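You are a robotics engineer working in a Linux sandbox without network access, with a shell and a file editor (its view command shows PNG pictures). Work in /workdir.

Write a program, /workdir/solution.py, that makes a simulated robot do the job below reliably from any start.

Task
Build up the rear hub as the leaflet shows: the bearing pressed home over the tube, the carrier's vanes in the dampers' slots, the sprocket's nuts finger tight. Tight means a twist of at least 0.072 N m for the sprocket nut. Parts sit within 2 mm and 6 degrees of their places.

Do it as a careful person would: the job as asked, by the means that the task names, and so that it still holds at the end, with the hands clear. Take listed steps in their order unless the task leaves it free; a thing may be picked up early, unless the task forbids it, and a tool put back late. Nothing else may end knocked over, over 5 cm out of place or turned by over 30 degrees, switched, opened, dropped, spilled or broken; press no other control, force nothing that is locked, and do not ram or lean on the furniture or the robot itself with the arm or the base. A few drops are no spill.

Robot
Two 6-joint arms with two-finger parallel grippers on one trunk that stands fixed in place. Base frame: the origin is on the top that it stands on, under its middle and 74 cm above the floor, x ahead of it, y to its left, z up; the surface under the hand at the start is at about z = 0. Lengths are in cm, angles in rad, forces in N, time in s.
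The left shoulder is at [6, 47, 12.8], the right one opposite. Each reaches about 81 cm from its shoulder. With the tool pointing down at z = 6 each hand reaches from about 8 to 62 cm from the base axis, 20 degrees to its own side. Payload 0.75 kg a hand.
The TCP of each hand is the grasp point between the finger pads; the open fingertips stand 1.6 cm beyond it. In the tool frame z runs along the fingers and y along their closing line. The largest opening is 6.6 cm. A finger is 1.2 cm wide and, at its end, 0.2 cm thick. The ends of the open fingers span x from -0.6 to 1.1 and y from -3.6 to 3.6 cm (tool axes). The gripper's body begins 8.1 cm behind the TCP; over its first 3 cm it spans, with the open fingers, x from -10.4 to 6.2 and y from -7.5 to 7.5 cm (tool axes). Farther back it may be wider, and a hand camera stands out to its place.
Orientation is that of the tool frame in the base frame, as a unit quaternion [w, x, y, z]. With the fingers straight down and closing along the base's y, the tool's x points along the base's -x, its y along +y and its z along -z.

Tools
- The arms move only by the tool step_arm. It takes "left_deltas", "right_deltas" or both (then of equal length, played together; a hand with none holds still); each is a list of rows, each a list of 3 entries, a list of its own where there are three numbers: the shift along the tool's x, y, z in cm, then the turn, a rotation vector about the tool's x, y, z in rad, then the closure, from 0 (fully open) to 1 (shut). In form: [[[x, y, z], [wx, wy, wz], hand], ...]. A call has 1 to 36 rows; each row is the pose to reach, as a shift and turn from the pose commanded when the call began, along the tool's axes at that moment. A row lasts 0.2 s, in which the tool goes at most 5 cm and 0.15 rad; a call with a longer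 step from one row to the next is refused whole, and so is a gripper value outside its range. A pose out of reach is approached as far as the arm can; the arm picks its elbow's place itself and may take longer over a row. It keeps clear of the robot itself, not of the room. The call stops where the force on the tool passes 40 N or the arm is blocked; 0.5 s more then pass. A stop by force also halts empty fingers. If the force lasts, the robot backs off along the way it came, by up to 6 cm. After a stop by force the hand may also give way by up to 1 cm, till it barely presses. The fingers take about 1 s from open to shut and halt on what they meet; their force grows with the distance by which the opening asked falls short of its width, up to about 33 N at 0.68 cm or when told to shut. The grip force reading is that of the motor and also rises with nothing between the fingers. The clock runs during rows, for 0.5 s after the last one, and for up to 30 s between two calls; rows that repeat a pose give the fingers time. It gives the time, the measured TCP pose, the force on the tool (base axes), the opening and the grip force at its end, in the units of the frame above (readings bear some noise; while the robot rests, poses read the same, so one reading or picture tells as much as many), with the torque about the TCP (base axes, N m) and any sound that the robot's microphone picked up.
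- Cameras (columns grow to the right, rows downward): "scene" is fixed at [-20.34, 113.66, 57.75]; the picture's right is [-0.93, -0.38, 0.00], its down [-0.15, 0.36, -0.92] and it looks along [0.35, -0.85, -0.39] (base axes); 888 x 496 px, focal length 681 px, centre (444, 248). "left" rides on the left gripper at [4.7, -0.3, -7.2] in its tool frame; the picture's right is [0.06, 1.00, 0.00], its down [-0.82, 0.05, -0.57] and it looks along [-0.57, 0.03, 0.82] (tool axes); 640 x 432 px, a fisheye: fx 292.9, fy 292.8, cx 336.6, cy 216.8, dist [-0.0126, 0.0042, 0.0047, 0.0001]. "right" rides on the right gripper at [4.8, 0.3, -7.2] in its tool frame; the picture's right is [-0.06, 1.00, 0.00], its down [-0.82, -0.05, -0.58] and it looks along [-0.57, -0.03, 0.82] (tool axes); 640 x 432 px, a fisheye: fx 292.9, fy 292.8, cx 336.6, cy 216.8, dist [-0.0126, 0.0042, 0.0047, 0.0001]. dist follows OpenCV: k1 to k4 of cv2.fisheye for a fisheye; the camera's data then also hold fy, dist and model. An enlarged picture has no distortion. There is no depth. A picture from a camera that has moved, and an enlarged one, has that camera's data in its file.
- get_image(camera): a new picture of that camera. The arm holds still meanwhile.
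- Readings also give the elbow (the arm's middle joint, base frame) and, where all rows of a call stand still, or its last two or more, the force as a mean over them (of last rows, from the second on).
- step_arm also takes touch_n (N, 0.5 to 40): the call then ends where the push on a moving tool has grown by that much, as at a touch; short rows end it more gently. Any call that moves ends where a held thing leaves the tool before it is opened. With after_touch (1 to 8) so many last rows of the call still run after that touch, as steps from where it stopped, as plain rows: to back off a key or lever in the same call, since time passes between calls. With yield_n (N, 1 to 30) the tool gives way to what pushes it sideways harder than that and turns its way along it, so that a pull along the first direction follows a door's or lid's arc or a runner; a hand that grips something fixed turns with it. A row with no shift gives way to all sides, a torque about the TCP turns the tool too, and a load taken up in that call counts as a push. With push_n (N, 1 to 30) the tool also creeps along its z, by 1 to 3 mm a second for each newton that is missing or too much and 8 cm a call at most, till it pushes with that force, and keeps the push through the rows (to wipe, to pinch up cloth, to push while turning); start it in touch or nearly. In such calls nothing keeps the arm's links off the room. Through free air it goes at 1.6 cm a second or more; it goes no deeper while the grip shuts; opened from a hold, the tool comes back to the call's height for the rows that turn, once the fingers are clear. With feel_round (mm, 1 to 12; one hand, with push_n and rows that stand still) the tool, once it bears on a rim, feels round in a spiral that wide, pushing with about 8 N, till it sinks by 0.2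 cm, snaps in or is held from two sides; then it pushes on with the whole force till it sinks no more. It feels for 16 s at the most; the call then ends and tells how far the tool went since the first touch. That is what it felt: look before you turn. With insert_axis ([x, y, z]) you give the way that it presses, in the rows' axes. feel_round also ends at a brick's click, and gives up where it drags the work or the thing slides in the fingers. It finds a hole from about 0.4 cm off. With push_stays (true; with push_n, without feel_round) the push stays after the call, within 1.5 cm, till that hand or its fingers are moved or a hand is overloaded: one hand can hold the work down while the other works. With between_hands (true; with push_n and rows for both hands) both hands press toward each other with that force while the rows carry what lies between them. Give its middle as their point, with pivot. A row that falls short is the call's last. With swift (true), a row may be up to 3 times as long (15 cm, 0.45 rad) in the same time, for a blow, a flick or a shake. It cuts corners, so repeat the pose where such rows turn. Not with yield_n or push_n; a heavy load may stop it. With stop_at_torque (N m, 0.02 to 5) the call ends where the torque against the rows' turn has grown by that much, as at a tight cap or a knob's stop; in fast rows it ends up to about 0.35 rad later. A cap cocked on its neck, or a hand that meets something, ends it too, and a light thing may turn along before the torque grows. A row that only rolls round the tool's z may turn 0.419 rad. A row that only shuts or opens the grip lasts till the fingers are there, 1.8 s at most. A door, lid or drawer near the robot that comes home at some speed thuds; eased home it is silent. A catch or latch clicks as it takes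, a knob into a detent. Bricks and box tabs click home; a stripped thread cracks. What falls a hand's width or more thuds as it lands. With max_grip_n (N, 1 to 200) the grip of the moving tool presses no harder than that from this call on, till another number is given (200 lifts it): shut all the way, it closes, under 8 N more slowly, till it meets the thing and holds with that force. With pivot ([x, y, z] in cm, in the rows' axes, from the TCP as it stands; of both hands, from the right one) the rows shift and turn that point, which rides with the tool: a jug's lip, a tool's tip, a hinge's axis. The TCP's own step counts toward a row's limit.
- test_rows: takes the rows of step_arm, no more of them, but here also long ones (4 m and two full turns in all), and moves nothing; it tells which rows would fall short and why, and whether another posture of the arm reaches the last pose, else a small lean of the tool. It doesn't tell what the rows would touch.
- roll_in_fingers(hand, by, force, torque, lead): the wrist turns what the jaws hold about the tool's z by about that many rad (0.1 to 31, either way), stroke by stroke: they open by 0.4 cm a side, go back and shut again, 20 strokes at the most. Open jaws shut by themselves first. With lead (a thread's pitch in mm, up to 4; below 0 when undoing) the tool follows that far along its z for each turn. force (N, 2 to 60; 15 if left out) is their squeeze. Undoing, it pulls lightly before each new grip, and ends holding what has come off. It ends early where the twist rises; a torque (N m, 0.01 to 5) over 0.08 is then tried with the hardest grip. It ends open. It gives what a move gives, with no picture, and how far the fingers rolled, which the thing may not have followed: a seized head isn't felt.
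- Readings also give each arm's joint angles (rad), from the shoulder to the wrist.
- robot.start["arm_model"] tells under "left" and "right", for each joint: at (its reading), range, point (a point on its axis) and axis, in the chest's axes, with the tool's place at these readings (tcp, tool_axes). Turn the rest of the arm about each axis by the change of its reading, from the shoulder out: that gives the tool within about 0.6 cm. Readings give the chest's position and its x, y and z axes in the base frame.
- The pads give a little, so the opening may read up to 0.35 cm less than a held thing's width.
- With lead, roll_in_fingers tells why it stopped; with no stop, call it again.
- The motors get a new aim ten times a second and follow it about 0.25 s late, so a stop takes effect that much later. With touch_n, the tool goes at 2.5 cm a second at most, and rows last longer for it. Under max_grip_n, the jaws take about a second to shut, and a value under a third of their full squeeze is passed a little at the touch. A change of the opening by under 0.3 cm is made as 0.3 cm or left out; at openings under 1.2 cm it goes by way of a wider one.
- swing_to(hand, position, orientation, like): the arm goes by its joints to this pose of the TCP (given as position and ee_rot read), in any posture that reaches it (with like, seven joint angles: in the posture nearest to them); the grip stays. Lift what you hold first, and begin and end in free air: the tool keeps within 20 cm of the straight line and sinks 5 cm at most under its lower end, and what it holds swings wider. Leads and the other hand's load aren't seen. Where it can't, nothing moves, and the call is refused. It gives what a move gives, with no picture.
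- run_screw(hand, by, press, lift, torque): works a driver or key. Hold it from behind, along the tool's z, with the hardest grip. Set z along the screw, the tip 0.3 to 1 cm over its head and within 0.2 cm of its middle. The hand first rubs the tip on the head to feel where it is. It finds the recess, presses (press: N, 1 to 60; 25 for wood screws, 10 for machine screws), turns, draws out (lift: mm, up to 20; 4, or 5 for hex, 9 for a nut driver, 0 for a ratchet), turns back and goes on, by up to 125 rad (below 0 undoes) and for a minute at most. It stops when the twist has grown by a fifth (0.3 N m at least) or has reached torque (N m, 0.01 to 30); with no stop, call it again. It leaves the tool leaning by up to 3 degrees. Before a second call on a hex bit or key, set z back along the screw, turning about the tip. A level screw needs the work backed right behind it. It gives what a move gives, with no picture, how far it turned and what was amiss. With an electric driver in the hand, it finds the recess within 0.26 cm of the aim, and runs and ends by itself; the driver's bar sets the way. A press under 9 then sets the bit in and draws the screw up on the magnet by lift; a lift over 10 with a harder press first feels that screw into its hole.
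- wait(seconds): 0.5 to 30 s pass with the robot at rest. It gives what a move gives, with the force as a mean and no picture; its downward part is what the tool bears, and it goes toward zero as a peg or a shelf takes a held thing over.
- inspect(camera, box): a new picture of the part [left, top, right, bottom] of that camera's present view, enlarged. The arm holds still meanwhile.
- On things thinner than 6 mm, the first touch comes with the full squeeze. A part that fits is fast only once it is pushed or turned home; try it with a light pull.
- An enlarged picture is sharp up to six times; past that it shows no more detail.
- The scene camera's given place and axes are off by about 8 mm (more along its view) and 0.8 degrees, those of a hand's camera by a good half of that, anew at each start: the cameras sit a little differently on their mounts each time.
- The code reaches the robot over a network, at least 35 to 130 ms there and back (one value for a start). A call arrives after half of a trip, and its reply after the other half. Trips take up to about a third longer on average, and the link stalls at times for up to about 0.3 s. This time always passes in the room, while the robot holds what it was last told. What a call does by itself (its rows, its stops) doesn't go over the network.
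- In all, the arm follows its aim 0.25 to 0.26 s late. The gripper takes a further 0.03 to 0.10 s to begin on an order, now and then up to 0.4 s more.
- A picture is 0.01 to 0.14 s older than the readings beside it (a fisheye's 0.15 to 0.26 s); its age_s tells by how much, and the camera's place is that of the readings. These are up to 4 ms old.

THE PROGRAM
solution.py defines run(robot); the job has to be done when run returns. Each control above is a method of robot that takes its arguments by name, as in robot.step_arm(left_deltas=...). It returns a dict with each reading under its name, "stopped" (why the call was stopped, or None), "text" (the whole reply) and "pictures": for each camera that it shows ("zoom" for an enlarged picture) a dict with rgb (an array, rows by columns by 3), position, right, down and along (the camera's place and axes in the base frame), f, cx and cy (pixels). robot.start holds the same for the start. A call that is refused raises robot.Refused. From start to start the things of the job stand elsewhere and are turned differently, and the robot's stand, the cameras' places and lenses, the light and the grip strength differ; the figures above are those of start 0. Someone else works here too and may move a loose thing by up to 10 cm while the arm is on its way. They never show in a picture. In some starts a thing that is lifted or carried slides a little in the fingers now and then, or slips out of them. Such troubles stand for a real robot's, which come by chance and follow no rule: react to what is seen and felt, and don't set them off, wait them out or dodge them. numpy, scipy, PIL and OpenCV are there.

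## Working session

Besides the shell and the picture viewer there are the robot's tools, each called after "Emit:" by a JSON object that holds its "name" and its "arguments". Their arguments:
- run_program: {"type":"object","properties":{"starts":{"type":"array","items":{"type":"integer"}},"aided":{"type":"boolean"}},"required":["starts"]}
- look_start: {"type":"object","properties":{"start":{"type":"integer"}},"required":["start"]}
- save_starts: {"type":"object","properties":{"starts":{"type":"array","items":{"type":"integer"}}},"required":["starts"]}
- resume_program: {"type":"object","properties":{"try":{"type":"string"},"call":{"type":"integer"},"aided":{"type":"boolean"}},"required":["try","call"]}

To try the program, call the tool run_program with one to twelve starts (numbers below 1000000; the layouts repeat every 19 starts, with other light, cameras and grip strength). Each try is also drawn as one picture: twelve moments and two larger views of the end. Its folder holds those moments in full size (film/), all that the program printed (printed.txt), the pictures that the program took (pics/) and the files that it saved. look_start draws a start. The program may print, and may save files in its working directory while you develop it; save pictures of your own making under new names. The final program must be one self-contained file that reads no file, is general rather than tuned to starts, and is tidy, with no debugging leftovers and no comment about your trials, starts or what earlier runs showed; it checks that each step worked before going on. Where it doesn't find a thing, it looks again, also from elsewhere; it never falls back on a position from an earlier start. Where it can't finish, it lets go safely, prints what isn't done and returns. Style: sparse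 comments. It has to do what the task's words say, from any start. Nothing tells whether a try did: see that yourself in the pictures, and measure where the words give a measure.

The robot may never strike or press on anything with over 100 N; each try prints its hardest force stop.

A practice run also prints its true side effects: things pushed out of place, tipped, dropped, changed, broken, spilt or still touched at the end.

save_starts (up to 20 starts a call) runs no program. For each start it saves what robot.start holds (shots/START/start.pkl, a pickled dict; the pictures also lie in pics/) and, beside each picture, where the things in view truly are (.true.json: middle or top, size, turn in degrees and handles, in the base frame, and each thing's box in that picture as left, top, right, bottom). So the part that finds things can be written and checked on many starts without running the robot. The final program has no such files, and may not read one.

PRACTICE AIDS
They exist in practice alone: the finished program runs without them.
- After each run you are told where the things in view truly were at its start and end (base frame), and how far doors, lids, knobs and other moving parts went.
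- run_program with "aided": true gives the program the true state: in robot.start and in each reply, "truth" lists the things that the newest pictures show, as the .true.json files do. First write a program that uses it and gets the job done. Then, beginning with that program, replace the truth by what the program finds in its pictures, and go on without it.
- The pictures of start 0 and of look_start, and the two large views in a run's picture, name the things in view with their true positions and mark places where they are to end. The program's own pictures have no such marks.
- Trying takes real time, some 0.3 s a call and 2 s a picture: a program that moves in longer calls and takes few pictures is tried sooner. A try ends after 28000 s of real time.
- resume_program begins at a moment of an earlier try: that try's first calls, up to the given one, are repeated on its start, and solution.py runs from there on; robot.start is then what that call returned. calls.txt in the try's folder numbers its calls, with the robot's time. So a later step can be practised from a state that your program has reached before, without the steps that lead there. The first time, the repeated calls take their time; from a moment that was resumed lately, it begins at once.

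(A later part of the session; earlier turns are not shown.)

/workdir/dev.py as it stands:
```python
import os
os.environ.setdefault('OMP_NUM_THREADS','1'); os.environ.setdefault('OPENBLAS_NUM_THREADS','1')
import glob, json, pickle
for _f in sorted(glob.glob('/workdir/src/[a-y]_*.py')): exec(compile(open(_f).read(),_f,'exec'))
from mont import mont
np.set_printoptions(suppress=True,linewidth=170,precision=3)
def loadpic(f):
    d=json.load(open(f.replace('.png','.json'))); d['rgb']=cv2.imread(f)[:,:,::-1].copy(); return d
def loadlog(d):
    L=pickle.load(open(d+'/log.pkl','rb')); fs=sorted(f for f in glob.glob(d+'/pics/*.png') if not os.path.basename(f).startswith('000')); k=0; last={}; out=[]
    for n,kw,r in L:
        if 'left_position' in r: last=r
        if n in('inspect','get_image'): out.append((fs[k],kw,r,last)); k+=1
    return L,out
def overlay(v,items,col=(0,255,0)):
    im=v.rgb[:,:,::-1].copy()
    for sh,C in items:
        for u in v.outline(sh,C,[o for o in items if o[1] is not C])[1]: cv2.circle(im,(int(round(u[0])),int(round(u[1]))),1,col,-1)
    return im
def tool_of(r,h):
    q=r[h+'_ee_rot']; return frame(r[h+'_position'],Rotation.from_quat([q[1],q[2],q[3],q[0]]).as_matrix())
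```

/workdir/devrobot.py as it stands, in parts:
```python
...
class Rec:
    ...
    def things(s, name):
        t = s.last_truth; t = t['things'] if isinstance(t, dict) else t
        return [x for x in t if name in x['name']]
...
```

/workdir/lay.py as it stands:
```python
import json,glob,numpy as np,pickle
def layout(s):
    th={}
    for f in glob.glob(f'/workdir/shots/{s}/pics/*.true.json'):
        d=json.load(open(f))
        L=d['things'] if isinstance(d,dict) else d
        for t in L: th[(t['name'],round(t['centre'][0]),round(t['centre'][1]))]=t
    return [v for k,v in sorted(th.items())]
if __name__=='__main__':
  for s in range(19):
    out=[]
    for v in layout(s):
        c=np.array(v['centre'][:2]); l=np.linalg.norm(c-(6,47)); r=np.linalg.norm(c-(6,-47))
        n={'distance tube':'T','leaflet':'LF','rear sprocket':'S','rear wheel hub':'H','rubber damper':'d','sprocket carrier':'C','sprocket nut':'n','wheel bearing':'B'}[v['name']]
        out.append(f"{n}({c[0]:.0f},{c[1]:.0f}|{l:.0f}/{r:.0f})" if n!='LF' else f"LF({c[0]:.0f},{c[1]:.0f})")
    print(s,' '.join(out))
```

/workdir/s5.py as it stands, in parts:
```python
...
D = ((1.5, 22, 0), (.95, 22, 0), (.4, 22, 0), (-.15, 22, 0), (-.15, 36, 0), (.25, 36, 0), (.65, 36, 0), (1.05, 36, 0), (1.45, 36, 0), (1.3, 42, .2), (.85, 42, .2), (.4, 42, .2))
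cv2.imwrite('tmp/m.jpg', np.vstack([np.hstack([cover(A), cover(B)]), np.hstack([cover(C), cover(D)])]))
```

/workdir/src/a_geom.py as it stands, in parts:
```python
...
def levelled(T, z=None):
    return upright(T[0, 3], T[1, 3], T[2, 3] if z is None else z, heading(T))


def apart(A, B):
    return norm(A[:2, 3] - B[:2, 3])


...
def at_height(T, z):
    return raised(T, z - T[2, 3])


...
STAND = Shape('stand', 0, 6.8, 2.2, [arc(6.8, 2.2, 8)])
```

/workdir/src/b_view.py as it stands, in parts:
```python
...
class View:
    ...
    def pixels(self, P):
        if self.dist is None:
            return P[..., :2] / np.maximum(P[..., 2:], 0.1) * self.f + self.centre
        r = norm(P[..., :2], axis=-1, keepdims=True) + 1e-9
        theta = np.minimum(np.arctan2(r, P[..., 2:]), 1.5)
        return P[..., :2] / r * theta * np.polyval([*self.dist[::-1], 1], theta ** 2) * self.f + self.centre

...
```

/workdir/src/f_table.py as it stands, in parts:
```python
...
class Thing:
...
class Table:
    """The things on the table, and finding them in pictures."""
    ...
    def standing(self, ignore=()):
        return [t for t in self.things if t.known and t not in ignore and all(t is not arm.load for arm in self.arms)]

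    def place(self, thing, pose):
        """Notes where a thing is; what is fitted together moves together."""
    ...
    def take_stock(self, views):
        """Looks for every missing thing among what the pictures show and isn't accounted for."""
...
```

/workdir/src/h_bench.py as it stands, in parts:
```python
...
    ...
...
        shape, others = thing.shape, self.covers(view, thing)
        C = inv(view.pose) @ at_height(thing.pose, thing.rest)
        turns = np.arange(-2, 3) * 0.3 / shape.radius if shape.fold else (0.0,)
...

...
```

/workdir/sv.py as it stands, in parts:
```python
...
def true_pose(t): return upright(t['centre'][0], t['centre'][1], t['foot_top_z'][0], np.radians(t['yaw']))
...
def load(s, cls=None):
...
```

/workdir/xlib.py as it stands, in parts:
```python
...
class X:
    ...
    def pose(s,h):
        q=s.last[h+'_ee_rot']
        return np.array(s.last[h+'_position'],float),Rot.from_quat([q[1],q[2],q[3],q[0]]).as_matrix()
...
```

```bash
                thing = next((t for t in missing if t.shape is shape and not t.known), None)
                if thing and merit > 0.52 and len(view.outline(shape, match.pose)[0]) > 0.7 * match.samples:
                    thing.rest = rest
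                    self.place(thing, levelled(view.pose @ match.pose, rest))
                    for other in views:
                        other.block(put(inv(other.pose), thing.bounds(0.3)))

    @staticmethod
    def merit(view, shape, match):
        """A match counts for less if little of the shape shows, or if it is part of something larger."""
        inner, outer = (view.marks(put(match.pose, drum(shape.radius + r, shape.height))) + 1 for r in (0.5, 1.8))
        alone = min(1, inner / outer + 0.2) if shape.radius < 5 else 1
        return match.score * min(1, match.samples / (0.5 * len(shape.edges))) ** 0.6 * alone
EOF
cat > src/g_grips.py <<'EOF'


# ---------------------------------------------------------------- handling

class Grip:
    """A way to hold a part: the hand's pose in the part's frame, the width held and the opening to come with."""

    def __init__(self, place, yaw, width, opening, lean=0.0, ahead=0.25, cost=0.0):
        self.width, self.opening, self.cost = width, opening, cost + 4 * abs(lean)
        self.pose = upright(*place, yaw) @ leaning(lean) @ frame((ahead, 0, 0))


def grips_for(shape, lean):
    if shape is TUBE:
        return [Grip((0, 0, 3.4), 0, 1.55, 3.4, lean)]
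    if shape is BEARING:
        return [Grip((0, 0, 0.5), 0, 3.55, 5.2, lean)]
    if shape is DAMPER:
        return [grip for s in (-1, 1) for flip in (0, PI) for grip in (
            Grip((-0.14, 1.72 * s, 1.55), 0.443 * s + PI / 2 + flip, 2.98, 4.8, lean),
            Grip((0.42, 2.15 * s, 1.7), flip, 3.05, 3.8, lean, cost=3))]
    if shape is CARRIER:
        return [Grip((0, 0, 3.35), k * PI / 12, 3.47, 5.0, lean) for k in range(6)]
    if shape is SPROCKET:
        return [Grip((3.46, 0, 0.08), s * PI / 2, 1.12, 2.0, lean) for s in (-1, 1)]
    if shape is NUT:
        return [Grip((0, 0, 0.42), PI / 2, 1.2, 2.8, lean, 0.2)]
    return [Grip((0, 0, 6.2), k * PI / 12, 4.7, 6.4, lean) for k in range(6)]


RAIL = np.array([(x, y, h) for x in (-3.2, 2.4) for y in (-7.5, -3.7, 0, 3.7, 7.5) for h in (8, 10.5)])
HOUSING = np.array([(-6.4, y, h) for y in (-1.2, 1.2) for h in (7.7, 10.3)]
                   + [(x, y, h) for x in (6, 11.5) for y in (-2.3, 2.3) for h in (9.7, 15.5)]
                   + [(x, y, h) for x in (-3.3, 3.3) for y in (-3.3, 3.3) for h in (16, 24)])


def hand_points(width):
    fingers = [(x, s * y, h) for h in (0, 1.5, 3, 4.5, 6) for x in (-0.9 - 0.22 * h, -0.3, 0.2 + 0.37 * h)
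               for y in (width / 2, width / 2 + 0.3 + 0.46 * h) for s in (-1, 1)]
    return np.vstack([fingers, RAIL, HOUSING])
EOF
cat > src/h_bench.py <<'EOF'


class Bench(Table):
    """Moving about over the table, looking closely, picking up and setting down."""
    LEANS = (0, 0.15, -0.15, 0.3, -0.3, 0.5, -0.5, 0.7)
    SWEEPS = ([(1.5, 22, 0), (0.95, 22, 0), (0.4, 22, 0), (-0.15, 22, 0), (-0.15, 39, 0.1), (0.25, 39, 0.1),
               (0.65, 39, 0.1), (1.05, 39, 0.1), (1.45, 39, 0.1)],
              [(-0.3, 31, 0), (0.1, 31, 0), (0.5, 31, 0), (0.9, 31, 0), (1.3, 31, 0), (1.25, 45, 0.1), (0.85, 45, 0.1),
               (0.45, 46, 0.05), (0.05, 46, 0.05)])

    def __init__(self, robot):
        super().__init__([Arm(robot, side) for side in ('left', 'right')])

    def effort(self, arm, H, opening, ignore=(), rise=3.5):
        """How awkward a pose of the hand is; infinite where it can't be taken."""
        if not (arm.reaches(H) and arm.reaches(raised(H, rise))):
            return np.inf
        P = put(H, hand_points(opening))
        crowding = self.crowding(P, ignore)
        if (crowding > 0.55 or not self.off_fixtures(P) or put(H, HOUSING)[:, 2].min() < 1
                or H[2, 3] < 10 and norm(put(H, RAIL)[:, :2] - arm.links.shoulder[:2], axis=1).min() < 10.8):
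            return np.inf
        q = arm.links.joints(H)
        return 6 * crowding + 0.05 * q[5] ** 2 + 4 * max(0.8 - q[2], 0) + 2 * abs(q[3])

    def easiest(self, arm, poses, grip, ignore=(), rise=3.5):
        return min(((self.effort(arm, pose @ grip.pose, grip.opening, ignore, rise), pose) for pose in poses),
                   key=lambda entry: entry[0], default=(np.inf, None))

    def plan(self, things, onward):
        """The easiest (thing, arm, grip, thing's pose) to pick, given what `onward(arm, grip)` says the rest costs."""
        least, best = np.inf, None
        for lean in self.LEANS:
            for thing in things:
                for arm in self.arms:
                    for grip in grips_for(thing.shape, lean) if arm.span(thing.pose) < 80 else ():
                        if grip.cost < least:
                            cost, pose = self.easiest(arm, turned(thing.pose, thing.shape.fold or 16), grip,
                                                      self.beneath(thing), self.clearance(thing, grip))
                            cost += grip.cost + (onward(arm, grip) if cost + grip.cost < least else 0)
                            if cost < least:
                                least, best = cost, (thing, arm, grip, pose)
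        return best

    def beneath(self, thing):
        """The thing itself and what it rests on."""
        return [t for t in self.standing() if t is thing or t.fitted and thing.fitted
                or t.shape is STAND and thing.rest == STAND.height]

    @staticmethod
    def clearance(thing, grip):
        """How far over its grip the hand stops to look."""
        return thing.shape.height - grip.pose[2, 3] + 2.8 + 0.5 * thing.shape.radius

    def headroom(self, arm, H):
        """The height at which the hand passes safely over this spot, even if the hub has been pushed aside."""
        girth, hang = 5.5, 0.0
        if arm.load:
            girth = max(girth, arm.load.shape.radius + norm(arm.held[:2, 3]) + 1)
            hang = max(0, H[2, 3] - put(H @ arm.held, drum(arm.load.shape.radius, 0))[:, 2].min())
        tops = [t.top - max(0.0, apart(H, t.pose) - t.shape.radius - girth - 10 * t.fitted) for t in self.standing()]
        floor = self.crown.top if not self.crown.known else 1.5 if arm.load else 5.5
        return max(tops + [floor]) + hang + 1.7

    def route(self, arm, *stops):
        poses = [stops[0]]
        for stop in stops[1:]:
            poses += arm.path(poses[-1], stop, 3.0 if arm.load else 4.0)
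        return [at_height(H, max(H[2, 3], self.headroom(arm, H))) for H in poses]

    def drive(self, arm, goal):
        start, P = arm.hand, hand_points(arm.width)
        poses = self.route(arm, start, goal)
        for reach in (46, 38, 30):
            if all(self.off_fixtures(put(H, P), 1.0) and arm.reaches(H) for H in poses[2:-2]):
                break
            a, b = arm.links.course(start), arm.links.course(goal)
            a[1], b[1] = np.clip([a[1], b[1]], 22, reach)
            poses = self.route(arm, start, arm.links.on_course(a), arm.links.on_course(b), goal)
        rise = arm.path(start, poses[0], 2.0) if poses[0][2, 3] > start[2, 3] + 0.2 else []
        fall = arm.path(poses[-1], goal, 2.0) if poses[-1][2, 3] > goal[2, 3] + 0.2 else []
        arm.parked = False
        arm.follow(rise + poses[1:] + fall)

    def park(self, arm):
        if not arm.parked:
            self.drive(arm, arm.aloft(0, 22))
            arm.parked = True

    def travel(self, arm, goal):
        self.park(next(other for other in self.arms if other is not arm))
        self.drive(arm, goal)

    def sweep(self, arm, stations):
        views = []
        for H in (arm.aloft(*station) for station in stations):
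            if self.off_fixtures(put(H, hand_points(arm.OPEN)), 3):
                self.travel(arm, H)
                views.append(arm.look())
        return views

    def vantage(self, arm, point, distance, twist=0.0):
        """A pose from which the camera has a point in clear view over the fingertips, or None."""
        bearing = arm.bearing(frame(point))
        for lean in (0, 0.15, 0.3, 0.45, 0.6):
            H = leaning(lean, bearing) @ upright(yaw=bearing + twist)
            camera = H @ arm.mount
            H = frame(point - distance * put(camera, (0, -0.3, 0.954)) + (distance - 1) * camera[:3, 3]) @ H
            H = frame((*polar(max(21 - arm.span(H), 0), arm.bearing(H)), 0)) @ H
            if self.effort(arm, H, arm.OPEN, rise=0) < np.inf and H[2, 3] > self.headroom(arm, H):
                return H
        return None

    def look_for(self, things):
        """Looks round their last places, and then all over the table, till one of these things is found."""
        last = [t for t in things if t.pose is not None][:1]
        for thing, (dx, dy) in ((t, d) for t in last for d in ((0, 0), (0, 9), (0, -9), (9, 0), (-9, 0))):
            arm = min(self.arms, key=lambda a: a.span(thing.pose) + 12 * bool(a.load) + 6 * a.parked)
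            point = put(upright(*thing.xy, thing.rest, arm.bearing(thing.pose)), (dx, dy, 0))
            H = self.vantage(arm, point, 31)
            if H is not None:
                if not arm.load:
                    arm.set_opening(arm.OPEN)
                self.travel(arm, H)
                self.take_stock([arm.look(box=(156, 0, 516, 360))])
                if any(t.known for t in things):
                    return
        for stations in self.SWEEPS:
            self.take_stock([view for arm in self.arms for view in self.sweep(arm, stations)])
            if any(t.known for t in things):
                return
        raise Hitch(f'no {things[0].shape.name} is to be seen')

    def covers(self, view, thing):
        """The shapes that may hide a part of this thing, as the camera has them."""
        near = [t for t in self.standing([thing]) if apart(t.pose, thing.pose) < 16 and t.top > thing.rest]
        return [(t.shape, inv(view.pose) @ t.pose) for t in near] + ([view.load] if view.load else [])

    def match(self, view, thing, spread, sigma=None):
        shape, others = thing.shape, self.covers(view, thing)
        C = inv(view.pose) @ at_height(thing.pose, thing.rest)
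        turns = np.arange(-2, 3) * 0.3 / shape.radius if shape.fold else (0.0,)
        sigma = sigma or (0.006, 0.006, 0.2 if shape.fold else 0.01, 1, 1, 0.08)
        starts = [C] + (view.seek(shape, C, spread, turns, others) if spread else [])
        return max((view.fit(shape, D, D, sigma, others) for D in starts), key=lambda m: m.score)

    def sight(self, arm, thing, spread=1.5):
        """Looks where exactly a resting thing is."""
        view = arm.look(thing.bounds(spread + 0.3))
        match = self.match(view, thing, spread)
        if match.score < 0.5:
            self.miss(thing)
            raise Hitch(f'the {thing.shape.name} is not where it was')
        self.place(thing, levelled(view.pose @ match.pose))

    def sight_load(self, arm):
        """Looks how the part sits in the fingers; returns how far it has slid."""
        shape, C = arm.load.shape, inv(arm.mount) @ arm.held
        view = arm.look(put(arm.hand @ arm.held, drum(shape.radius + 0.8, shape.height)))
        to_part = motions(inv(arm.held))
        firm, slid = (to_part @ np.diag(sigma) for sigma in ((0.006, 0.01, 0.008, 0.06, 0.03, 0.06),
                                                             (0.01, 0.12, 0.012, 0.4, 0.04, 0.4)))
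        match = view.fit(shape, C, C, firm, reaches=(5, 3, 2, 1.5))
        starts = [inv(arm.mount) @ nudge((0, pitch, 0, x, 0, z)) @ arm.held
                  for pitch in (-0.17, 0, 0.17) for x in (-0.3, 0, 0.3) for z in (0, -0.4)]
        other = max((view.fit(shape, D, D, slid, reaches=(12, 8, 5, 3, 2, 1.5)) for D in starts), key=lambda m: m.score)
        if other.score > match.score + 0.07:
            match = other
        if match.score < 0.35:
            raise Hitch(f'the {shape.name} sits badly in the fingers')
        before, arm.held = arm.held, arm.mount @ match.pose
        return norm(put(before, drum(shape.radius, 0)) - put(arm.held, drum(shape.radius, 0)), axis=1).max()

    def grasp(self, thing, arm, grip, pose):
        """Looks at a thing from just above, and closes the fingers on it."""
        turn = inv(thing.pose) @ pose
        arm.set_opening(grip.opening)
        self.travel(arm, raised(pose @ grip.pose, self.clearance(thing, grip)))
        self.sight(arm, thing)
        pose = thing.pose @ turn
        goal, over = pose @ grip.pose, thing.shape.height - grip.pose[2, 3]
        if self.effort(arm, goal, grip.opening, self.beneath(thing), 0) == np.inf:
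            raise Hitch(f'the {thing.shape.name} needs another grip')
        arm.line_up(raised(goal, min(over, 0.4) if grip.opening - grip.width > 1.4 else over + 0.2), within=0.06)
        arm.lower(goal[2, 3], step=0.6)
        if arm.height > goal[2, 3] + 0.35:
            raise Hitch(f'the fingers do not get round the {thing.shape.name}')
        arm.jaws(0)
        if abs(arm.width - grip.width) > 0.25:
            raise Hitch(f'the fingers have not got the {thing.shape.name}')
        arm.grip, arm.held = grip, inv(grip.pose)
        arm.held[[0, 2], 3] = (inv(arm.hand) @ pose)[[0, 2], 3]

    def pick(self, thing, arm, grip, pose):
        self.grasp(thing, arm, grip, pose)
        arm.load = thing
        arm.rise(2.5, pace=1)

    def let_go(self, arm, rest):
        thing, arm.load = arm.load, None
        thing.pose, thing.rest = levelled(arm.hand @ arm.held, rest), rest
        arm.jaws(arm.width + min(arm.grip.opening - arm.grip.width, 1.6) / 2)
        arm.rise(thing.top - arm.height + 3.5 if thing.top > arm.height else 3.5)

    def free_spots(self, arm, thing, lane):
        """Bare places in easy reach, away from the hub's lane, nearest first."""
        grid = np.array([(x, y) for x in range(12, 50, 2) for y in range(-42, 43, 2)], float)
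        r, spans = thing.shape.radius, norm(grid - arm.links.shoulder[:2], axis=1)
        free = (spans > 24) & (spans < 46) & (off_segment(grid, *lane) > HUB.radius + r + 8)
        for other in self.standing([thing]):
            free &= norm(grid - other.xy, axis=1) > r + other.shape.radius + 4
        spots = sorted(grid[free], key=lambda xy: norm(xy - thing.xy))
        return [upright(*xy) for xy in spots if self.off_fixtures(drum(r + 4, 1, xy))]

    def set_down(self, arm, lane=None):
        """Puts what the hand holds on a bare place of the table."""
        thing = arm.load
        thing.pose = arm.hand @ arm.held
        for spot in self.free_spots(arm, thing, lane or (self.hub.xy, self.hub.xy))[:40]:
            cost, pose = self.easiest(arm, turned(spot, 16), arm.grip)
            if cost < 1.5:
                self.travel(arm, raised(pose @ inv(arm.held), 2.5))
                try:
                    self.sight_load(arm)
                except Hitch:
                    pass
                goal = pose @ inv(arm.held)
                arm.move(raised(goal, 1.2), pace=0.7)
                arm.lower(goal[2, 3] - 0.6)
                self.let_go(arm, 0.0)
                return
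        raise Hitch(f'there is no room for the {thing.shape.name}')

    def shift(self, things, lane=None):
        way = self.plan(things, lambda arm, grip: 0)
        if way is None:
            raise Hitch(f'the {things[0].shape.name} is out of reach')
        self.pick(*way)
        self.set_down(way[1], lane)
EOF
cat > src/i_job.py <<'EOF'


# ---------------------------------------------------------------- the job

class Fit:
    """Where a part goes, in the frame of the part it goes on. Heights over its seat: where it is lined up,
    the highest at which it counts as having gone in, and the lowest to which it is taken before letting go."""

    def __init__(self, base, places, entry, inside, lowest):
        self.base, self.places, self.entry, self.inside, self.lowest = base, places, entry, inside, lowest


CARRIER_SEAT, NUT_TRAVEL, THREAD_LEAD = 5.4, 0.75, 0.125
FITS = {
    TUBE: Fit(HUB, turned(upright(z=1.05), 16), 5.1, 3.2, 2.3),
    BEARING: Fit(HUB, turned(upright(z=SEAT), 16), 1.4, 1.05, 0.7),
    DAMPER: Fit(HUB, [T @ upright(DAMPER_AXIS, 0, POCKET) for T in turned(frame(), 4)], 2.65, 1.25, 0.8),
    CARRIER: Fit(HUB, turned(upright(z=CARRIER_SEAT), 4), 1.9, 1.45, 0.1),
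    SPROCKET: Fit(CARRIER, turned(upright(z=PLATE), 4), 2.4, 1.3, 0.8),
    NUT: Fit(CARRIER, [T for xy in STUDS for T in turned(upright(*xy, PLATE + 0.6 + NUT_TRAVEL), 12)], 0.95, 0.35, -0.1),
}


class Job(Bench):
    def __init__(self, robot):
        super().__init__(robot)
        self.views, self.leaflet_views, self.sightings, self.failures = [], [], [], 0

    def survey(self):
        """Finds the large parts, calibrates the arms on them, and then finds the rest."""
        for arm in self.arms:
            self.park(arm)
        for arm in self.arms:
            if not arm.finger_matches:
                arm.find_mount()
        for arm in self.arms:
            self.travel(arm, arm.aloft(0.72, 30, 0.9))
            self.leaflet_views.append(arm.look(box=(122, 0, 550, 428)))
            self.views += self.sweep(arm, self.SWEEPS[self.failures % 2])
        sightings = self.large_sightings(self.views)
        if not all(t.known for t in (self.hub, self.carrier, self.sprocket)):
            raise Hitch('hub, carrier and sprocket are not all to be seen')
        sightings = calibrate(self.arms, sightings)
        self.find_leaflet(self.leaflet_views)
        for arm in self.arms[::-1]:
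            sightings += self.close_sightings(arm)
        calibrate(self.arms, sightings)
        self.things.append(Thing(STAND, 0.0, at_height(self.sprocket.pose, 0)))
        self.take_stock(self.views)
        for arm in self.arms:
            if not all(t.known for t in self.things):
                self.take_stock(self.sweep(arm, self.SWEEPS[1]))

    def close_sightings(self, arm):
        nearest = min((self.hub, self.carrier, self.sprocket), key=lambda t: abs(arm.span(t.pose) - 36))
        sightings = []
        for thing, twist in ((self.hub, 0), (nearest, 1.4), (nearest, 0), (nearest, -1.4)):
            H = self.vantage(arm, np.r_[thing.xy, thing.top], 21, twist)
            if H is not None:
                self.travel(arm, H)
                view = arm.look(thing.bounds(1.5))
                match = self.match(view, thing, 1.5, (0.05, 0.05, 0.1, 1, 1, 1))
                if match.score > 0.55:
                    sightings.append((view, thing, match))
        return sightings

    def hub_lane(self):
        """Where the hub is best worked on, and which things are in the way there."""
        here = self.hub.xy
        grid = np.array([here] + [(x, y) for x in range(21, 46) for y in range(-20, 21)])
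        cost = 0.05 * norm(grid - here, axis=1) + 1.5 * np.maximum(21 - grid[:, 0], 0)
        cost[1:] += 1
        loose = [t for t in self.loose() if t.known]
        for arm, other in (self.arms, self.arms[::-1]):
            own = [t.shape for t in loose if other.span(t.pose) > max(arm.span(t.pose), 52)]
            if own or arm.span(self.hub.pose) < other.span(self.hub.pose) and all(other.span(t.pose) > 52 for t in loose):
                limit = 49.5 if DAMPER in own else 52
                cost += 1.5 * np.maximum(norm(grid - arm.links.shoulder[:2], axis=1) - limit, 0) ** 1.5
        blocks = {}
        for thing in self.standing():
            if not thing.fitted:
                touching = HUB.radius + thing.shape.radius
                room = {NUT: 5.2, TUBE: 2.5, BEARING: 2.5, DAMPER: 1.5}.get(thing.shape, 1.0)
                blocks[thing] = ((off_segment(thing.xy, here, grid) < min(touching + 1.2, norm(thing.xy - here) - 0.1))
                                 | (norm(grid - thing.xy, axis=1) < touching + room))
                cost += blocks[thing] * {STAND: 100, SPROCKET: 100, CARRIER: 6}.get(thing.shape, 2.5)
        best = cost.argmin()
        return (here, grid[best]), [t for t in blocks if blocks[t][best] and t.shape not in (STAND, SPROCKET)]

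    def settle_hub(self):
        """Slides the hub, which is too heavy to lift, to where the arms that have parts for it reach it well."""
        for _ in range(8):
            if not self.crown.known:
                self.look_for([self.crown])
            lane, blockers = self.hub_lane()
            if not blockers and norm(lane[1] - lane[0]) < 1.5:
                return
            for arm in self.arms:
                if arm.load:
                    self.set_down(arm, lane)
            if blockers:
                self.shift(blockers, lane)
            else:
                self.slide(lane[1] - lane[0])

    def slide(self, by):
        thing, move = (self.carrier if self.carrier.fitted else self.hub), frame((*by, 0))
        way = self.plan([thing], lambda arm, grip: 0.1 * max(arm.span(move @ thing.pose), arm.span(thing.pose)))
        if way is None:
            raise Hitch('the hub is out of reach')
        arm = way[1]
        self.grasp(*way)
        start, held = arm.hand, inv(arm.hand) @ thing.pose
        try:
            for _ in range(2):
                H, rest = arm.hand, (move @ start - arm.hand)[:3, 3]
                if norm(rest[:2]) > 0.5:
                    arm.follow(frame(rest * t) @ H for t in np.linspace(0, 1, int(norm(rest) / 0.7) + 2)[1:])
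        finally:
            self.place(thing, levelled(arm.hand @ held, thing.rest))
        arm.bear(0, 2)
        arm.jaws(arm.grip.opening)
        arm.rise(self.clearance(thing, arm.grip))
        self.sight(arm, thing, 2.0)

    def seats(self, shape):
        """The places that are still free for a part of this shape."""
        base = self.hub if FITS[shape].base is HUB else self.carrier
        taken = [t for t in self.things if t.fitted and t.shape is shape]
        return base, [P for P in FITS[shape].places if all(apart(base.pose @ P, t.pose) > 2 for t in taken)]

    def best_seat(self, arm, grip, shape):
        base, places = self.seats(shape)
        stack = [t for t in self.things if t.fitted]
        cost, pose = self.easiest(arm, [base.pose @ P for P in places], grip, stack, FITS[shape].entry + 3)
        return cost, base, inv(base.pose) @ pose

    def fetch(self, shape):
        """Returns the arm that holds a part of this shape, picking one up if need be."""
        for _ in range(4):
            for arm in self.arms:
                if arm.load and arm.load.shape is shape and self.failures % 3 < 2 \
                        and self.best_seat(arm, arm.grip, shape)[0] < np.inf:
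                    return arm
                if arm.load:
                    self.set_down(arm)
            if not any(t.known for t in self.loose(shape)):
                self.look_for(self.loose(shape))
            things = [t for t in self.loose(shape) if t.known]
            way = self.plan(things, lambda arm, grip: self.best_seat(arm, grip, shape)[0])
            if way:
                self.pick(*way)
                return way[1]
            self.shift(things)
        raise Hitch(f'the {shape.name} cannot be brought to the hub')

    def glance_past(self, arm, hover):
        """Checks the hub from beside it, as a wide load hides it from above."""
        asides = [hover @ frame((-2, side * 13.5, 2)) for side in (-1, 1)]
        asides = [H for H in asides if self.effort(arm, H, arm.width, rise=0) < np.inf]
        if asides:
            self.travel(arm, min(asides, key=lambda H: apart(H, arm.hand)))
            self.sight(arm, self.hub)

    def insert(self, shape):
        """Puts one part of this shape in its place, and returns it."""
        if not self.crown.known or shape is TUBE or self.failures:
            self.settle_hub()
        fit, arm = FITS[shape], self.fetch(shape)
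        thing = arm.load
        _, base, place = self.best_seat(arm, arm.grip, shape)

        def goal(dz):
            return raised(base.pose @ place @ inv(arm.held), dz)
        if shape is CARRIER:
            self.glance_past(arm, goal(fit.entry + 3))
        self.travel(arm, goal(fit.entry + 3))
        self.sight_load(arm)
        if shape is not CARRIER:
            self.sight(arm, base)
        for _ in range(3):
            arm.line_up(goal(fit.entry), arm.held[:3, 3])
            if self.sight_load(arm) < 0.08:
                break
        arm.lower(goal(fit.lowest)[2, 3], step=0.35 if shape in (NUT, BEARING) else 0.5)
        if arm.height > goal(fit.inside)[2, 3]:
            arm.rise(fit.entry + 1)
            raise Hitch(f'the {shape.name} does not go in')
        self.let_go(arm, base.rest + place[2, 3])
        thing.pose, thing.fitted, thing.known = base.pose @ place, True, True
        return thing

    def upright_arm(self, poses, opening):
        """The arm that most easily takes all these poses over the assembly."""
        stack = [t for t in self.things if t.fitted]
        costs = [max(self.effort(arm, H, opening, stack) for H in poses(arm)) + 0.5 * arm.parked for arm in self.arms]
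        if min(costs) == np.inf:
            raise Hitch('no arm gets straight over the hub')
        return self.arms[int(np.argmin(costs))]

    def press_bearing(self):
        """Presses on the outer ring with both fingertips, harder and harder, till it snaps home."""
        def over(arm):
            return upright(*self.hub.xy, self.hub.top, arm.bearing(self.hub.pose) + 0.5 * self.failures) @ frame((0.32, 0, 0))
        if not self.hub.known or self.failures:
            self.settle_hub()
        arm = self.upright_arm(lambda arm: [over(arm)], 3.0)
        arm.set_opening(3.0)
        self.travel(arm, raised(over(arm), 5))
        self.sight(arm, self.hub)
        arm.line_up(raised(over(arm), 0.7))
        arm.lower(self.hub.top - 0.3)
        for force, rows in ((12, 2), (22, 2), (30, 2), (36, 2), (48, 1), (58, 1), (68, 1)):
            if any('snap' in a.sounds for a in self.arms):
                break
            arm.bear(force, rows)
        arm.bear(0, 2)
        arm.rise(5)
        if not any('snap' in a.sounds for a in self.arms):
            raise Hitch('the bearing has not snapped home')

    def tighten(self, nut):
        """Runs a nut down its stud in strokes of five flats, till the wrist feels it tight."""
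        stroke, grip = 5 * PI / 3, Grip((0, 0, 0.55), PI / 2, 1.2, 2.6, ahead=0)
        if not self.crown.known or self.failures:
            self.settle_hub()
        arm = self.upright_arm(lambda arm: [H for H in turned(nut.pose @ grip.pose, 12)
                                            if abs(arm.links.joints(H)[5]) < 2.7], grip.opening)

        def start():
            return min((T @ grip.pose for T in turned(nut.pose, 6)),
                       key=lambda H: abs(arm.links.joints(H)[5] - arm.zero[5] + 2.3))
        arm.set_opening(grip.opening)
        self.travel(arm, raised(upright(*nut.xy, nut.rest, heading(start())), 4.2))
        self.sight(arm, self.carrier)
        view = arm.look(nut.bounds(1.0))
        match = self.match(view, nut, 0.3, (0.006, 0.006, 0.4, 0.1, 0.1, 0.15))
        if match.score < 0.45:
            nut.fitted, nut.known, nut.rest = False, False, 0.0
            raise Hitch('the nut is not on its stud')
        nut.pose = upright(*nut.pose[:3, 3], heading(view.pose @ match.pose))
        goal = start()
        arm.line_up(raised(goal, 0.5))
        arm.lower(goal[2, 3])
        first, total = arm.height, 0.0
        while total < 55:
            arm.jaws(0)
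            if abs(arm.width - grip.width) > 0.2:
                raise Hitch('the fingers have not got the nut')
            before = arm.q[5]
            if self.turn_nut(arm, min(stroke, 2.85 - before)):
                break
            back = PI / 3 * np.floor((arm.q[5] + 2.85) / (PI / 3))
            total += arm.q[5] - before
            arm.jaws(grip.opening)
            arm.roll(-back, 0.4)
            arm.lower(first - min(NUT_TRAVEL, total * THREAD_LEAD / (2 * PI)))
        arm.jaws(grip.opening)
        arm.rise(4)
        if total >= 55:
            raise Hitch('the nut does not get tight')
        nut.rest = self.sprocket.top
        nut.pose, nut.tight = at_height(nut.pose, nut.rest), True

    @staticmethod
    def turn_nut(arm, angle):
        """Turns the held nut by this much at most; True if it got tight on the way."""
        end = arm.q[5] + angle
        while arm.q[5] < end - 0.05:
            arm.roll(end - arm.q[5], 0.22, stop_at_torque=0.1, may_stop=True)
            if arm.twist > 0.14:
                return True
            if arm.stopped or arm.twist > 0.08:
                arm.roll(0.1, 0.1)
                if arm.twist > 0.14:
                    return True
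            elif not arm.stopped:
                break
        return False

    def fit_nut(self):
        waiting = [t for t in self.things if t.shape is NUT and t.fitted and not getattr(t, 'tight', False)]
        self.tighten(waiting[0] if waiting else self.insert(NUT))

    def regroup(self):
        """Frees a hand that grips something by mistake, and lifts it clear."""
        for arm in self.arms:
            if not arm.parked:
                if not arm.load and arm.closure == 1:
                    arm.jaws(arm.width + 1)
                if arm.height < self.crown.top + 3:
                    arm.rise(3)

    def attempt(self, step, refused):
        for self.failures in range(9):
            try:
                if self.failures:
                    self.regroup()
                step()
                return None
            except (Hitch, refused) as hitch:
                reason = hitch
        return reason

    def stand_down(self):
        self.regroup()
        for arm in self.arms:
            if arm.load:
                self.set_down(arm)
            self.park(arm)


def run(robot):
    job = Job(robot)
    steps = [('finding the parts', job.survey), ('tube', lambda: job.insert(TUBE)),
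             ('bearing', lambda: job.insert(BEARING)), ('pressing the bearing', job.press_bearing)]
    steps += [(f'damper {k + 1}', lambda: job.insert(DAMPER)) for k in range(4)]
    steps += [('carrier', lambda: job.insert(CARRIER)), ('sprocket', lambda: job.insert(SPROCKET))]
    steps += [(f'nut {k + 1}', job.fit_nut) for k in range(4)]
    for k, (name, step) in enumerate(steps):
        reason = job.attempt(step, robot.Refused)
        if reason:
            print(f'Not done: {", ".join(name for name, _ in steps[k:])} ({reason})')
            break
    job.attempt(job.stand_down, robot.Refused)
EOF
sed -i 's/v.arm.mask_fingers(v); v.file = f/v.load = None; [v.block(put(inv(v.arm.mount), finger_body(w, sd))) for sd in (-1, 1)]; v.file = f/' sv.py
cat > s6.py <<'EOF'
from sv import *
import sys
def one(s):
    b, views = load(s, Job); cal, th, leaf = pickle.load(open('tmp/st1_%d.pkl' % s, 'rb')); t0 = time.time()
    for a, (z, m) in zip(b.arms, cal): a.zero, a.mount = z, m
    for n, p in th: b.place(getattr(b, n), p)
    b.leaflet = levelled(leaf, 0); b.things.append(Thing(STAND, 0.0, at_height(b.sprocket.pose, 0)))
    log = []; old = Table.merit
    def merit(view, shape, match):
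        q = old(view, shape, match); log.append((q, shape, view.pose @ match.pose)); return q
    b.merit = merit
    b.take_stock([v for k, v in enumerate(views) if k % 9]); txt = '%d ' % s
    for shape in (DAMPER, BEARING, TUBE, NUT):
        T = truths(s, shape); txt += '| ' + shape.name[:3]
        for t in b.loose(shape):
            if not t.known: txt += ' MISSING'; continue
            txt += ' %.2f' % max(q for q, sh, p in log if sh is shape and apart(p, t.pose) < .01) + ('' if min([apart(t.pose, p) for p in T], default=0) < 1.6 else 'X(%d,%d)' % tuple(t.xy))
        txt += ' (%.2f)' % max([q for q, sh, p in log if sh is shape and all(apart(p, t.pose) > 3 for t in b.standing())], default=0)
    return txt + ' %.0fs' % (time.time() - t0)
if __name__ == '__main__':
    from multiprocessing import Pool
    for t in Pool(2).map(one, range(190, 209)): print(t)
EOF
time python3 s6.py
```

```text
190 | dam 0.94 0.92 0.91 0.91 (0.57)| bea 0.93 (0.00)| tub 0.77 (0.59)| nut 0.91 0.88 0.87 0.86 (0.58) 12s
191 | dam 0.92 0.89 0.88 0.87 (0.42)| bea 0.93 (0.00)| tub 0.77 (0.57)| nut 0.88 0.80X(7,5) 0.79 0.77 (0.60) 12s
192 | dam 0.93 0.92 0.86 0.84 (0.50)| bea 0.90 (0.00)| tub 0.77 (0.46)| nut 0.84 0.84 0.83 0.73 (0.61) 12s
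193 | dam 0.94 0.92 0.84 0.79 (0.52)| bea 0.88 (0.00)| tub 0.66 (0.58)| nut 0.90 0.84 0.79 0.61 (0.30) 10s
194 | dam 0.91 0.91 0.87 0.85 (0.00)| bea 0.87 (0.00)| tub 0.74 (0.52)| nut 0.84 0.83 0.77 0.73 (0.50) 13s
195 | dam 0.94 0.92 0.88 0.85 (0.37)| bea 0.91 (0.00)| tub 0.71 (0.52)| nut 0.89 0.86 0.85 MISSING (0.59) 12s
196 | dam 0.95 0.93 0.92 0.92 (0.53)| bea 0.93 (0.00)| tub 0.80 (0.53)| nut 0.83 0.81 0.78 MISSING (0.59) 14s
197 | dam 0.93 0.90 0.86 0.84 (0.00)| bea 0.90 (0.00)| tub 0.74 (0.47)| nut 0.83 0.79 0.78 0.77 (0.40) 9s
198 | dam 0.95 0.92 0.91 0.86 (0.58)| bea 0.92 (0.00)| tub 0.81 (0.50)| nut 0.88 0.87 0.86 0.81 (0.58) 11s
199 | dam 0.95 0.94 0.92 0.91 (0.51)| bea 0.93 (0.00)| tub 0.76 (0.54)| nut 0.83 0.80 0.80 0.76 (0.47) 10s
200 | dam 0.89 0.88 0.87 0.82 (0.00)| bea MISSING (0.43)| tub 0.59X(2,4) (0.61)| nut 0.80 0.75 0.72 0.69 (0.51) 11s
201 | dam 0.94 0.86 0.81 0.79 (0.54)| bea 0.93 (0.36)| tub 0.67 (0.50)| nut 0.88 0.82 0.80 0.78 (0.52) 9s
202 | dam 0.91 0.90 0.90 0.88 (0.53)| bea 0.84 (0.00)| tub 0.68 (0.50)| nut 0.73 0.69 0.65 MISSING (0.45) 10s
203 | dam 0.90 0.89 0.89 0.88 (0.52)| bea 0.95 (0.00)| tub 0.77 (0.65)| nut 0.83 0.81 0.76 0.75 (0.62) 10s
204 | dam 0.94 0.89 0.87 0.81 (0.50)| bea 0.90 (0.00)| tub 0.72 (0.53)| nut 0.86 0.81 0.81 0.74 (0.57) 12s
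205 | dam 0.96 0.95 0.95 0.85 (0.37)| bea 0.91 (0.00)| tub 0.80 (0.64)| nut 0.91 0.83 0.76 0.70 (0.53) 12s
206 | dam 0.89 0.89 0.86 0.85 (0.67)| bea 0.91 (0.00)| tub 0.74 (0.50)| nut 0.86 0.84 0.84 0.78 (0.66) 12s
207 | dam 0.95 0.95 0.94 0.90 (0.53)| bea 0.91 (0.30)| tub 0.78 (0.67)| nut 0.86 0.82 0.76 0.74 (0.61) 11s
208 | dam 0.93 0.90 0.89 0.79 (0.00)| bea 0.94 (0.00)| tub 0.65 (0.49)| nut 0.83 0.83 0.82 0.73 (0.50) 11s
real	1m55.684s
user	3m40.495s
sys	0m0.646s
```

```bash
cd /workdir && cat > s7.py <<'EOF'
from sv import *
import sys
def one(s):
    b, views = load(s, Job); cal, th, leaf = pickle.load(open('tmp/st1_%d.pkl' % s, 'rb'))
    for a, (z, m) in zip(b.arms, cal): a.zero, a.mount = z, m
    for n, p in th: b.place(getattr(b, n), p)
    b.leaflet = levelled(leaf, 0); b.things.append(Thing(STAND, 0.0, at_height(b.sprocket.pose, 0)))
    log = []; old = Table.merit
    def merit(view, shape, match):
        q = old(view, shape, match); log.append((q, shape, view.pose @ match.pose, view, match, view.free.copy())); return q
    b.merit = merit
    b.take_stock([v for k, v in enumerate(views) if k % 9]); out = []
    T = [true_pose(t) for t in layout(s % 19)] + [t.pose for t in b.standing() if s == 191]
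    for q, sh, p, v, m, free in sorted(log, key=lambda e: -e[0]):
        if q > .55 and all(apart(p, t) > 4 for t in T) and all(apart(p, o[0]) > 3 for o in out):
            v.free = free; im = overlay(v, [(sh, m.pose)]); im[free == 0] //= 2; c = v.pixels(m.pose[:3, 3]).astype(int); im = cv2.copyMakeBorder(im, 100, 100, 100, 100, 0)[c[1]:c[1] + 200, c[0]:c[0] + 200].copy()
            if im.shape[:2] != (200, 200): continue
            cv2.putText(im, '%d %s %.2f (%d,%d)' % (s, sh.name[:3], q, *p[:2, 3]), (2, 12), 0, .45, (0, 255, 255)); out.append((p, im))
    return [o[1] for o in out[:4]]
if __name__ == '__main__':
    from multiprocessing import Pool
    ims = sum(Pool(2).map(one, (190, 191, 192, 195, 198, 200, 203, 205, 206, 207)), []); ims += [ims[0] * 0] * (-len(ims) % 8)
    cv2.imwrite('tmp/m.jpg', np.vstack([np.hstack(ims[i:i + 8]) for i in range(0, len(ims), 8)]))
EOF
time python3 s7.py
```

```text
real	1m14.974s
user	2m3.256s
sys	0m0.697s
```

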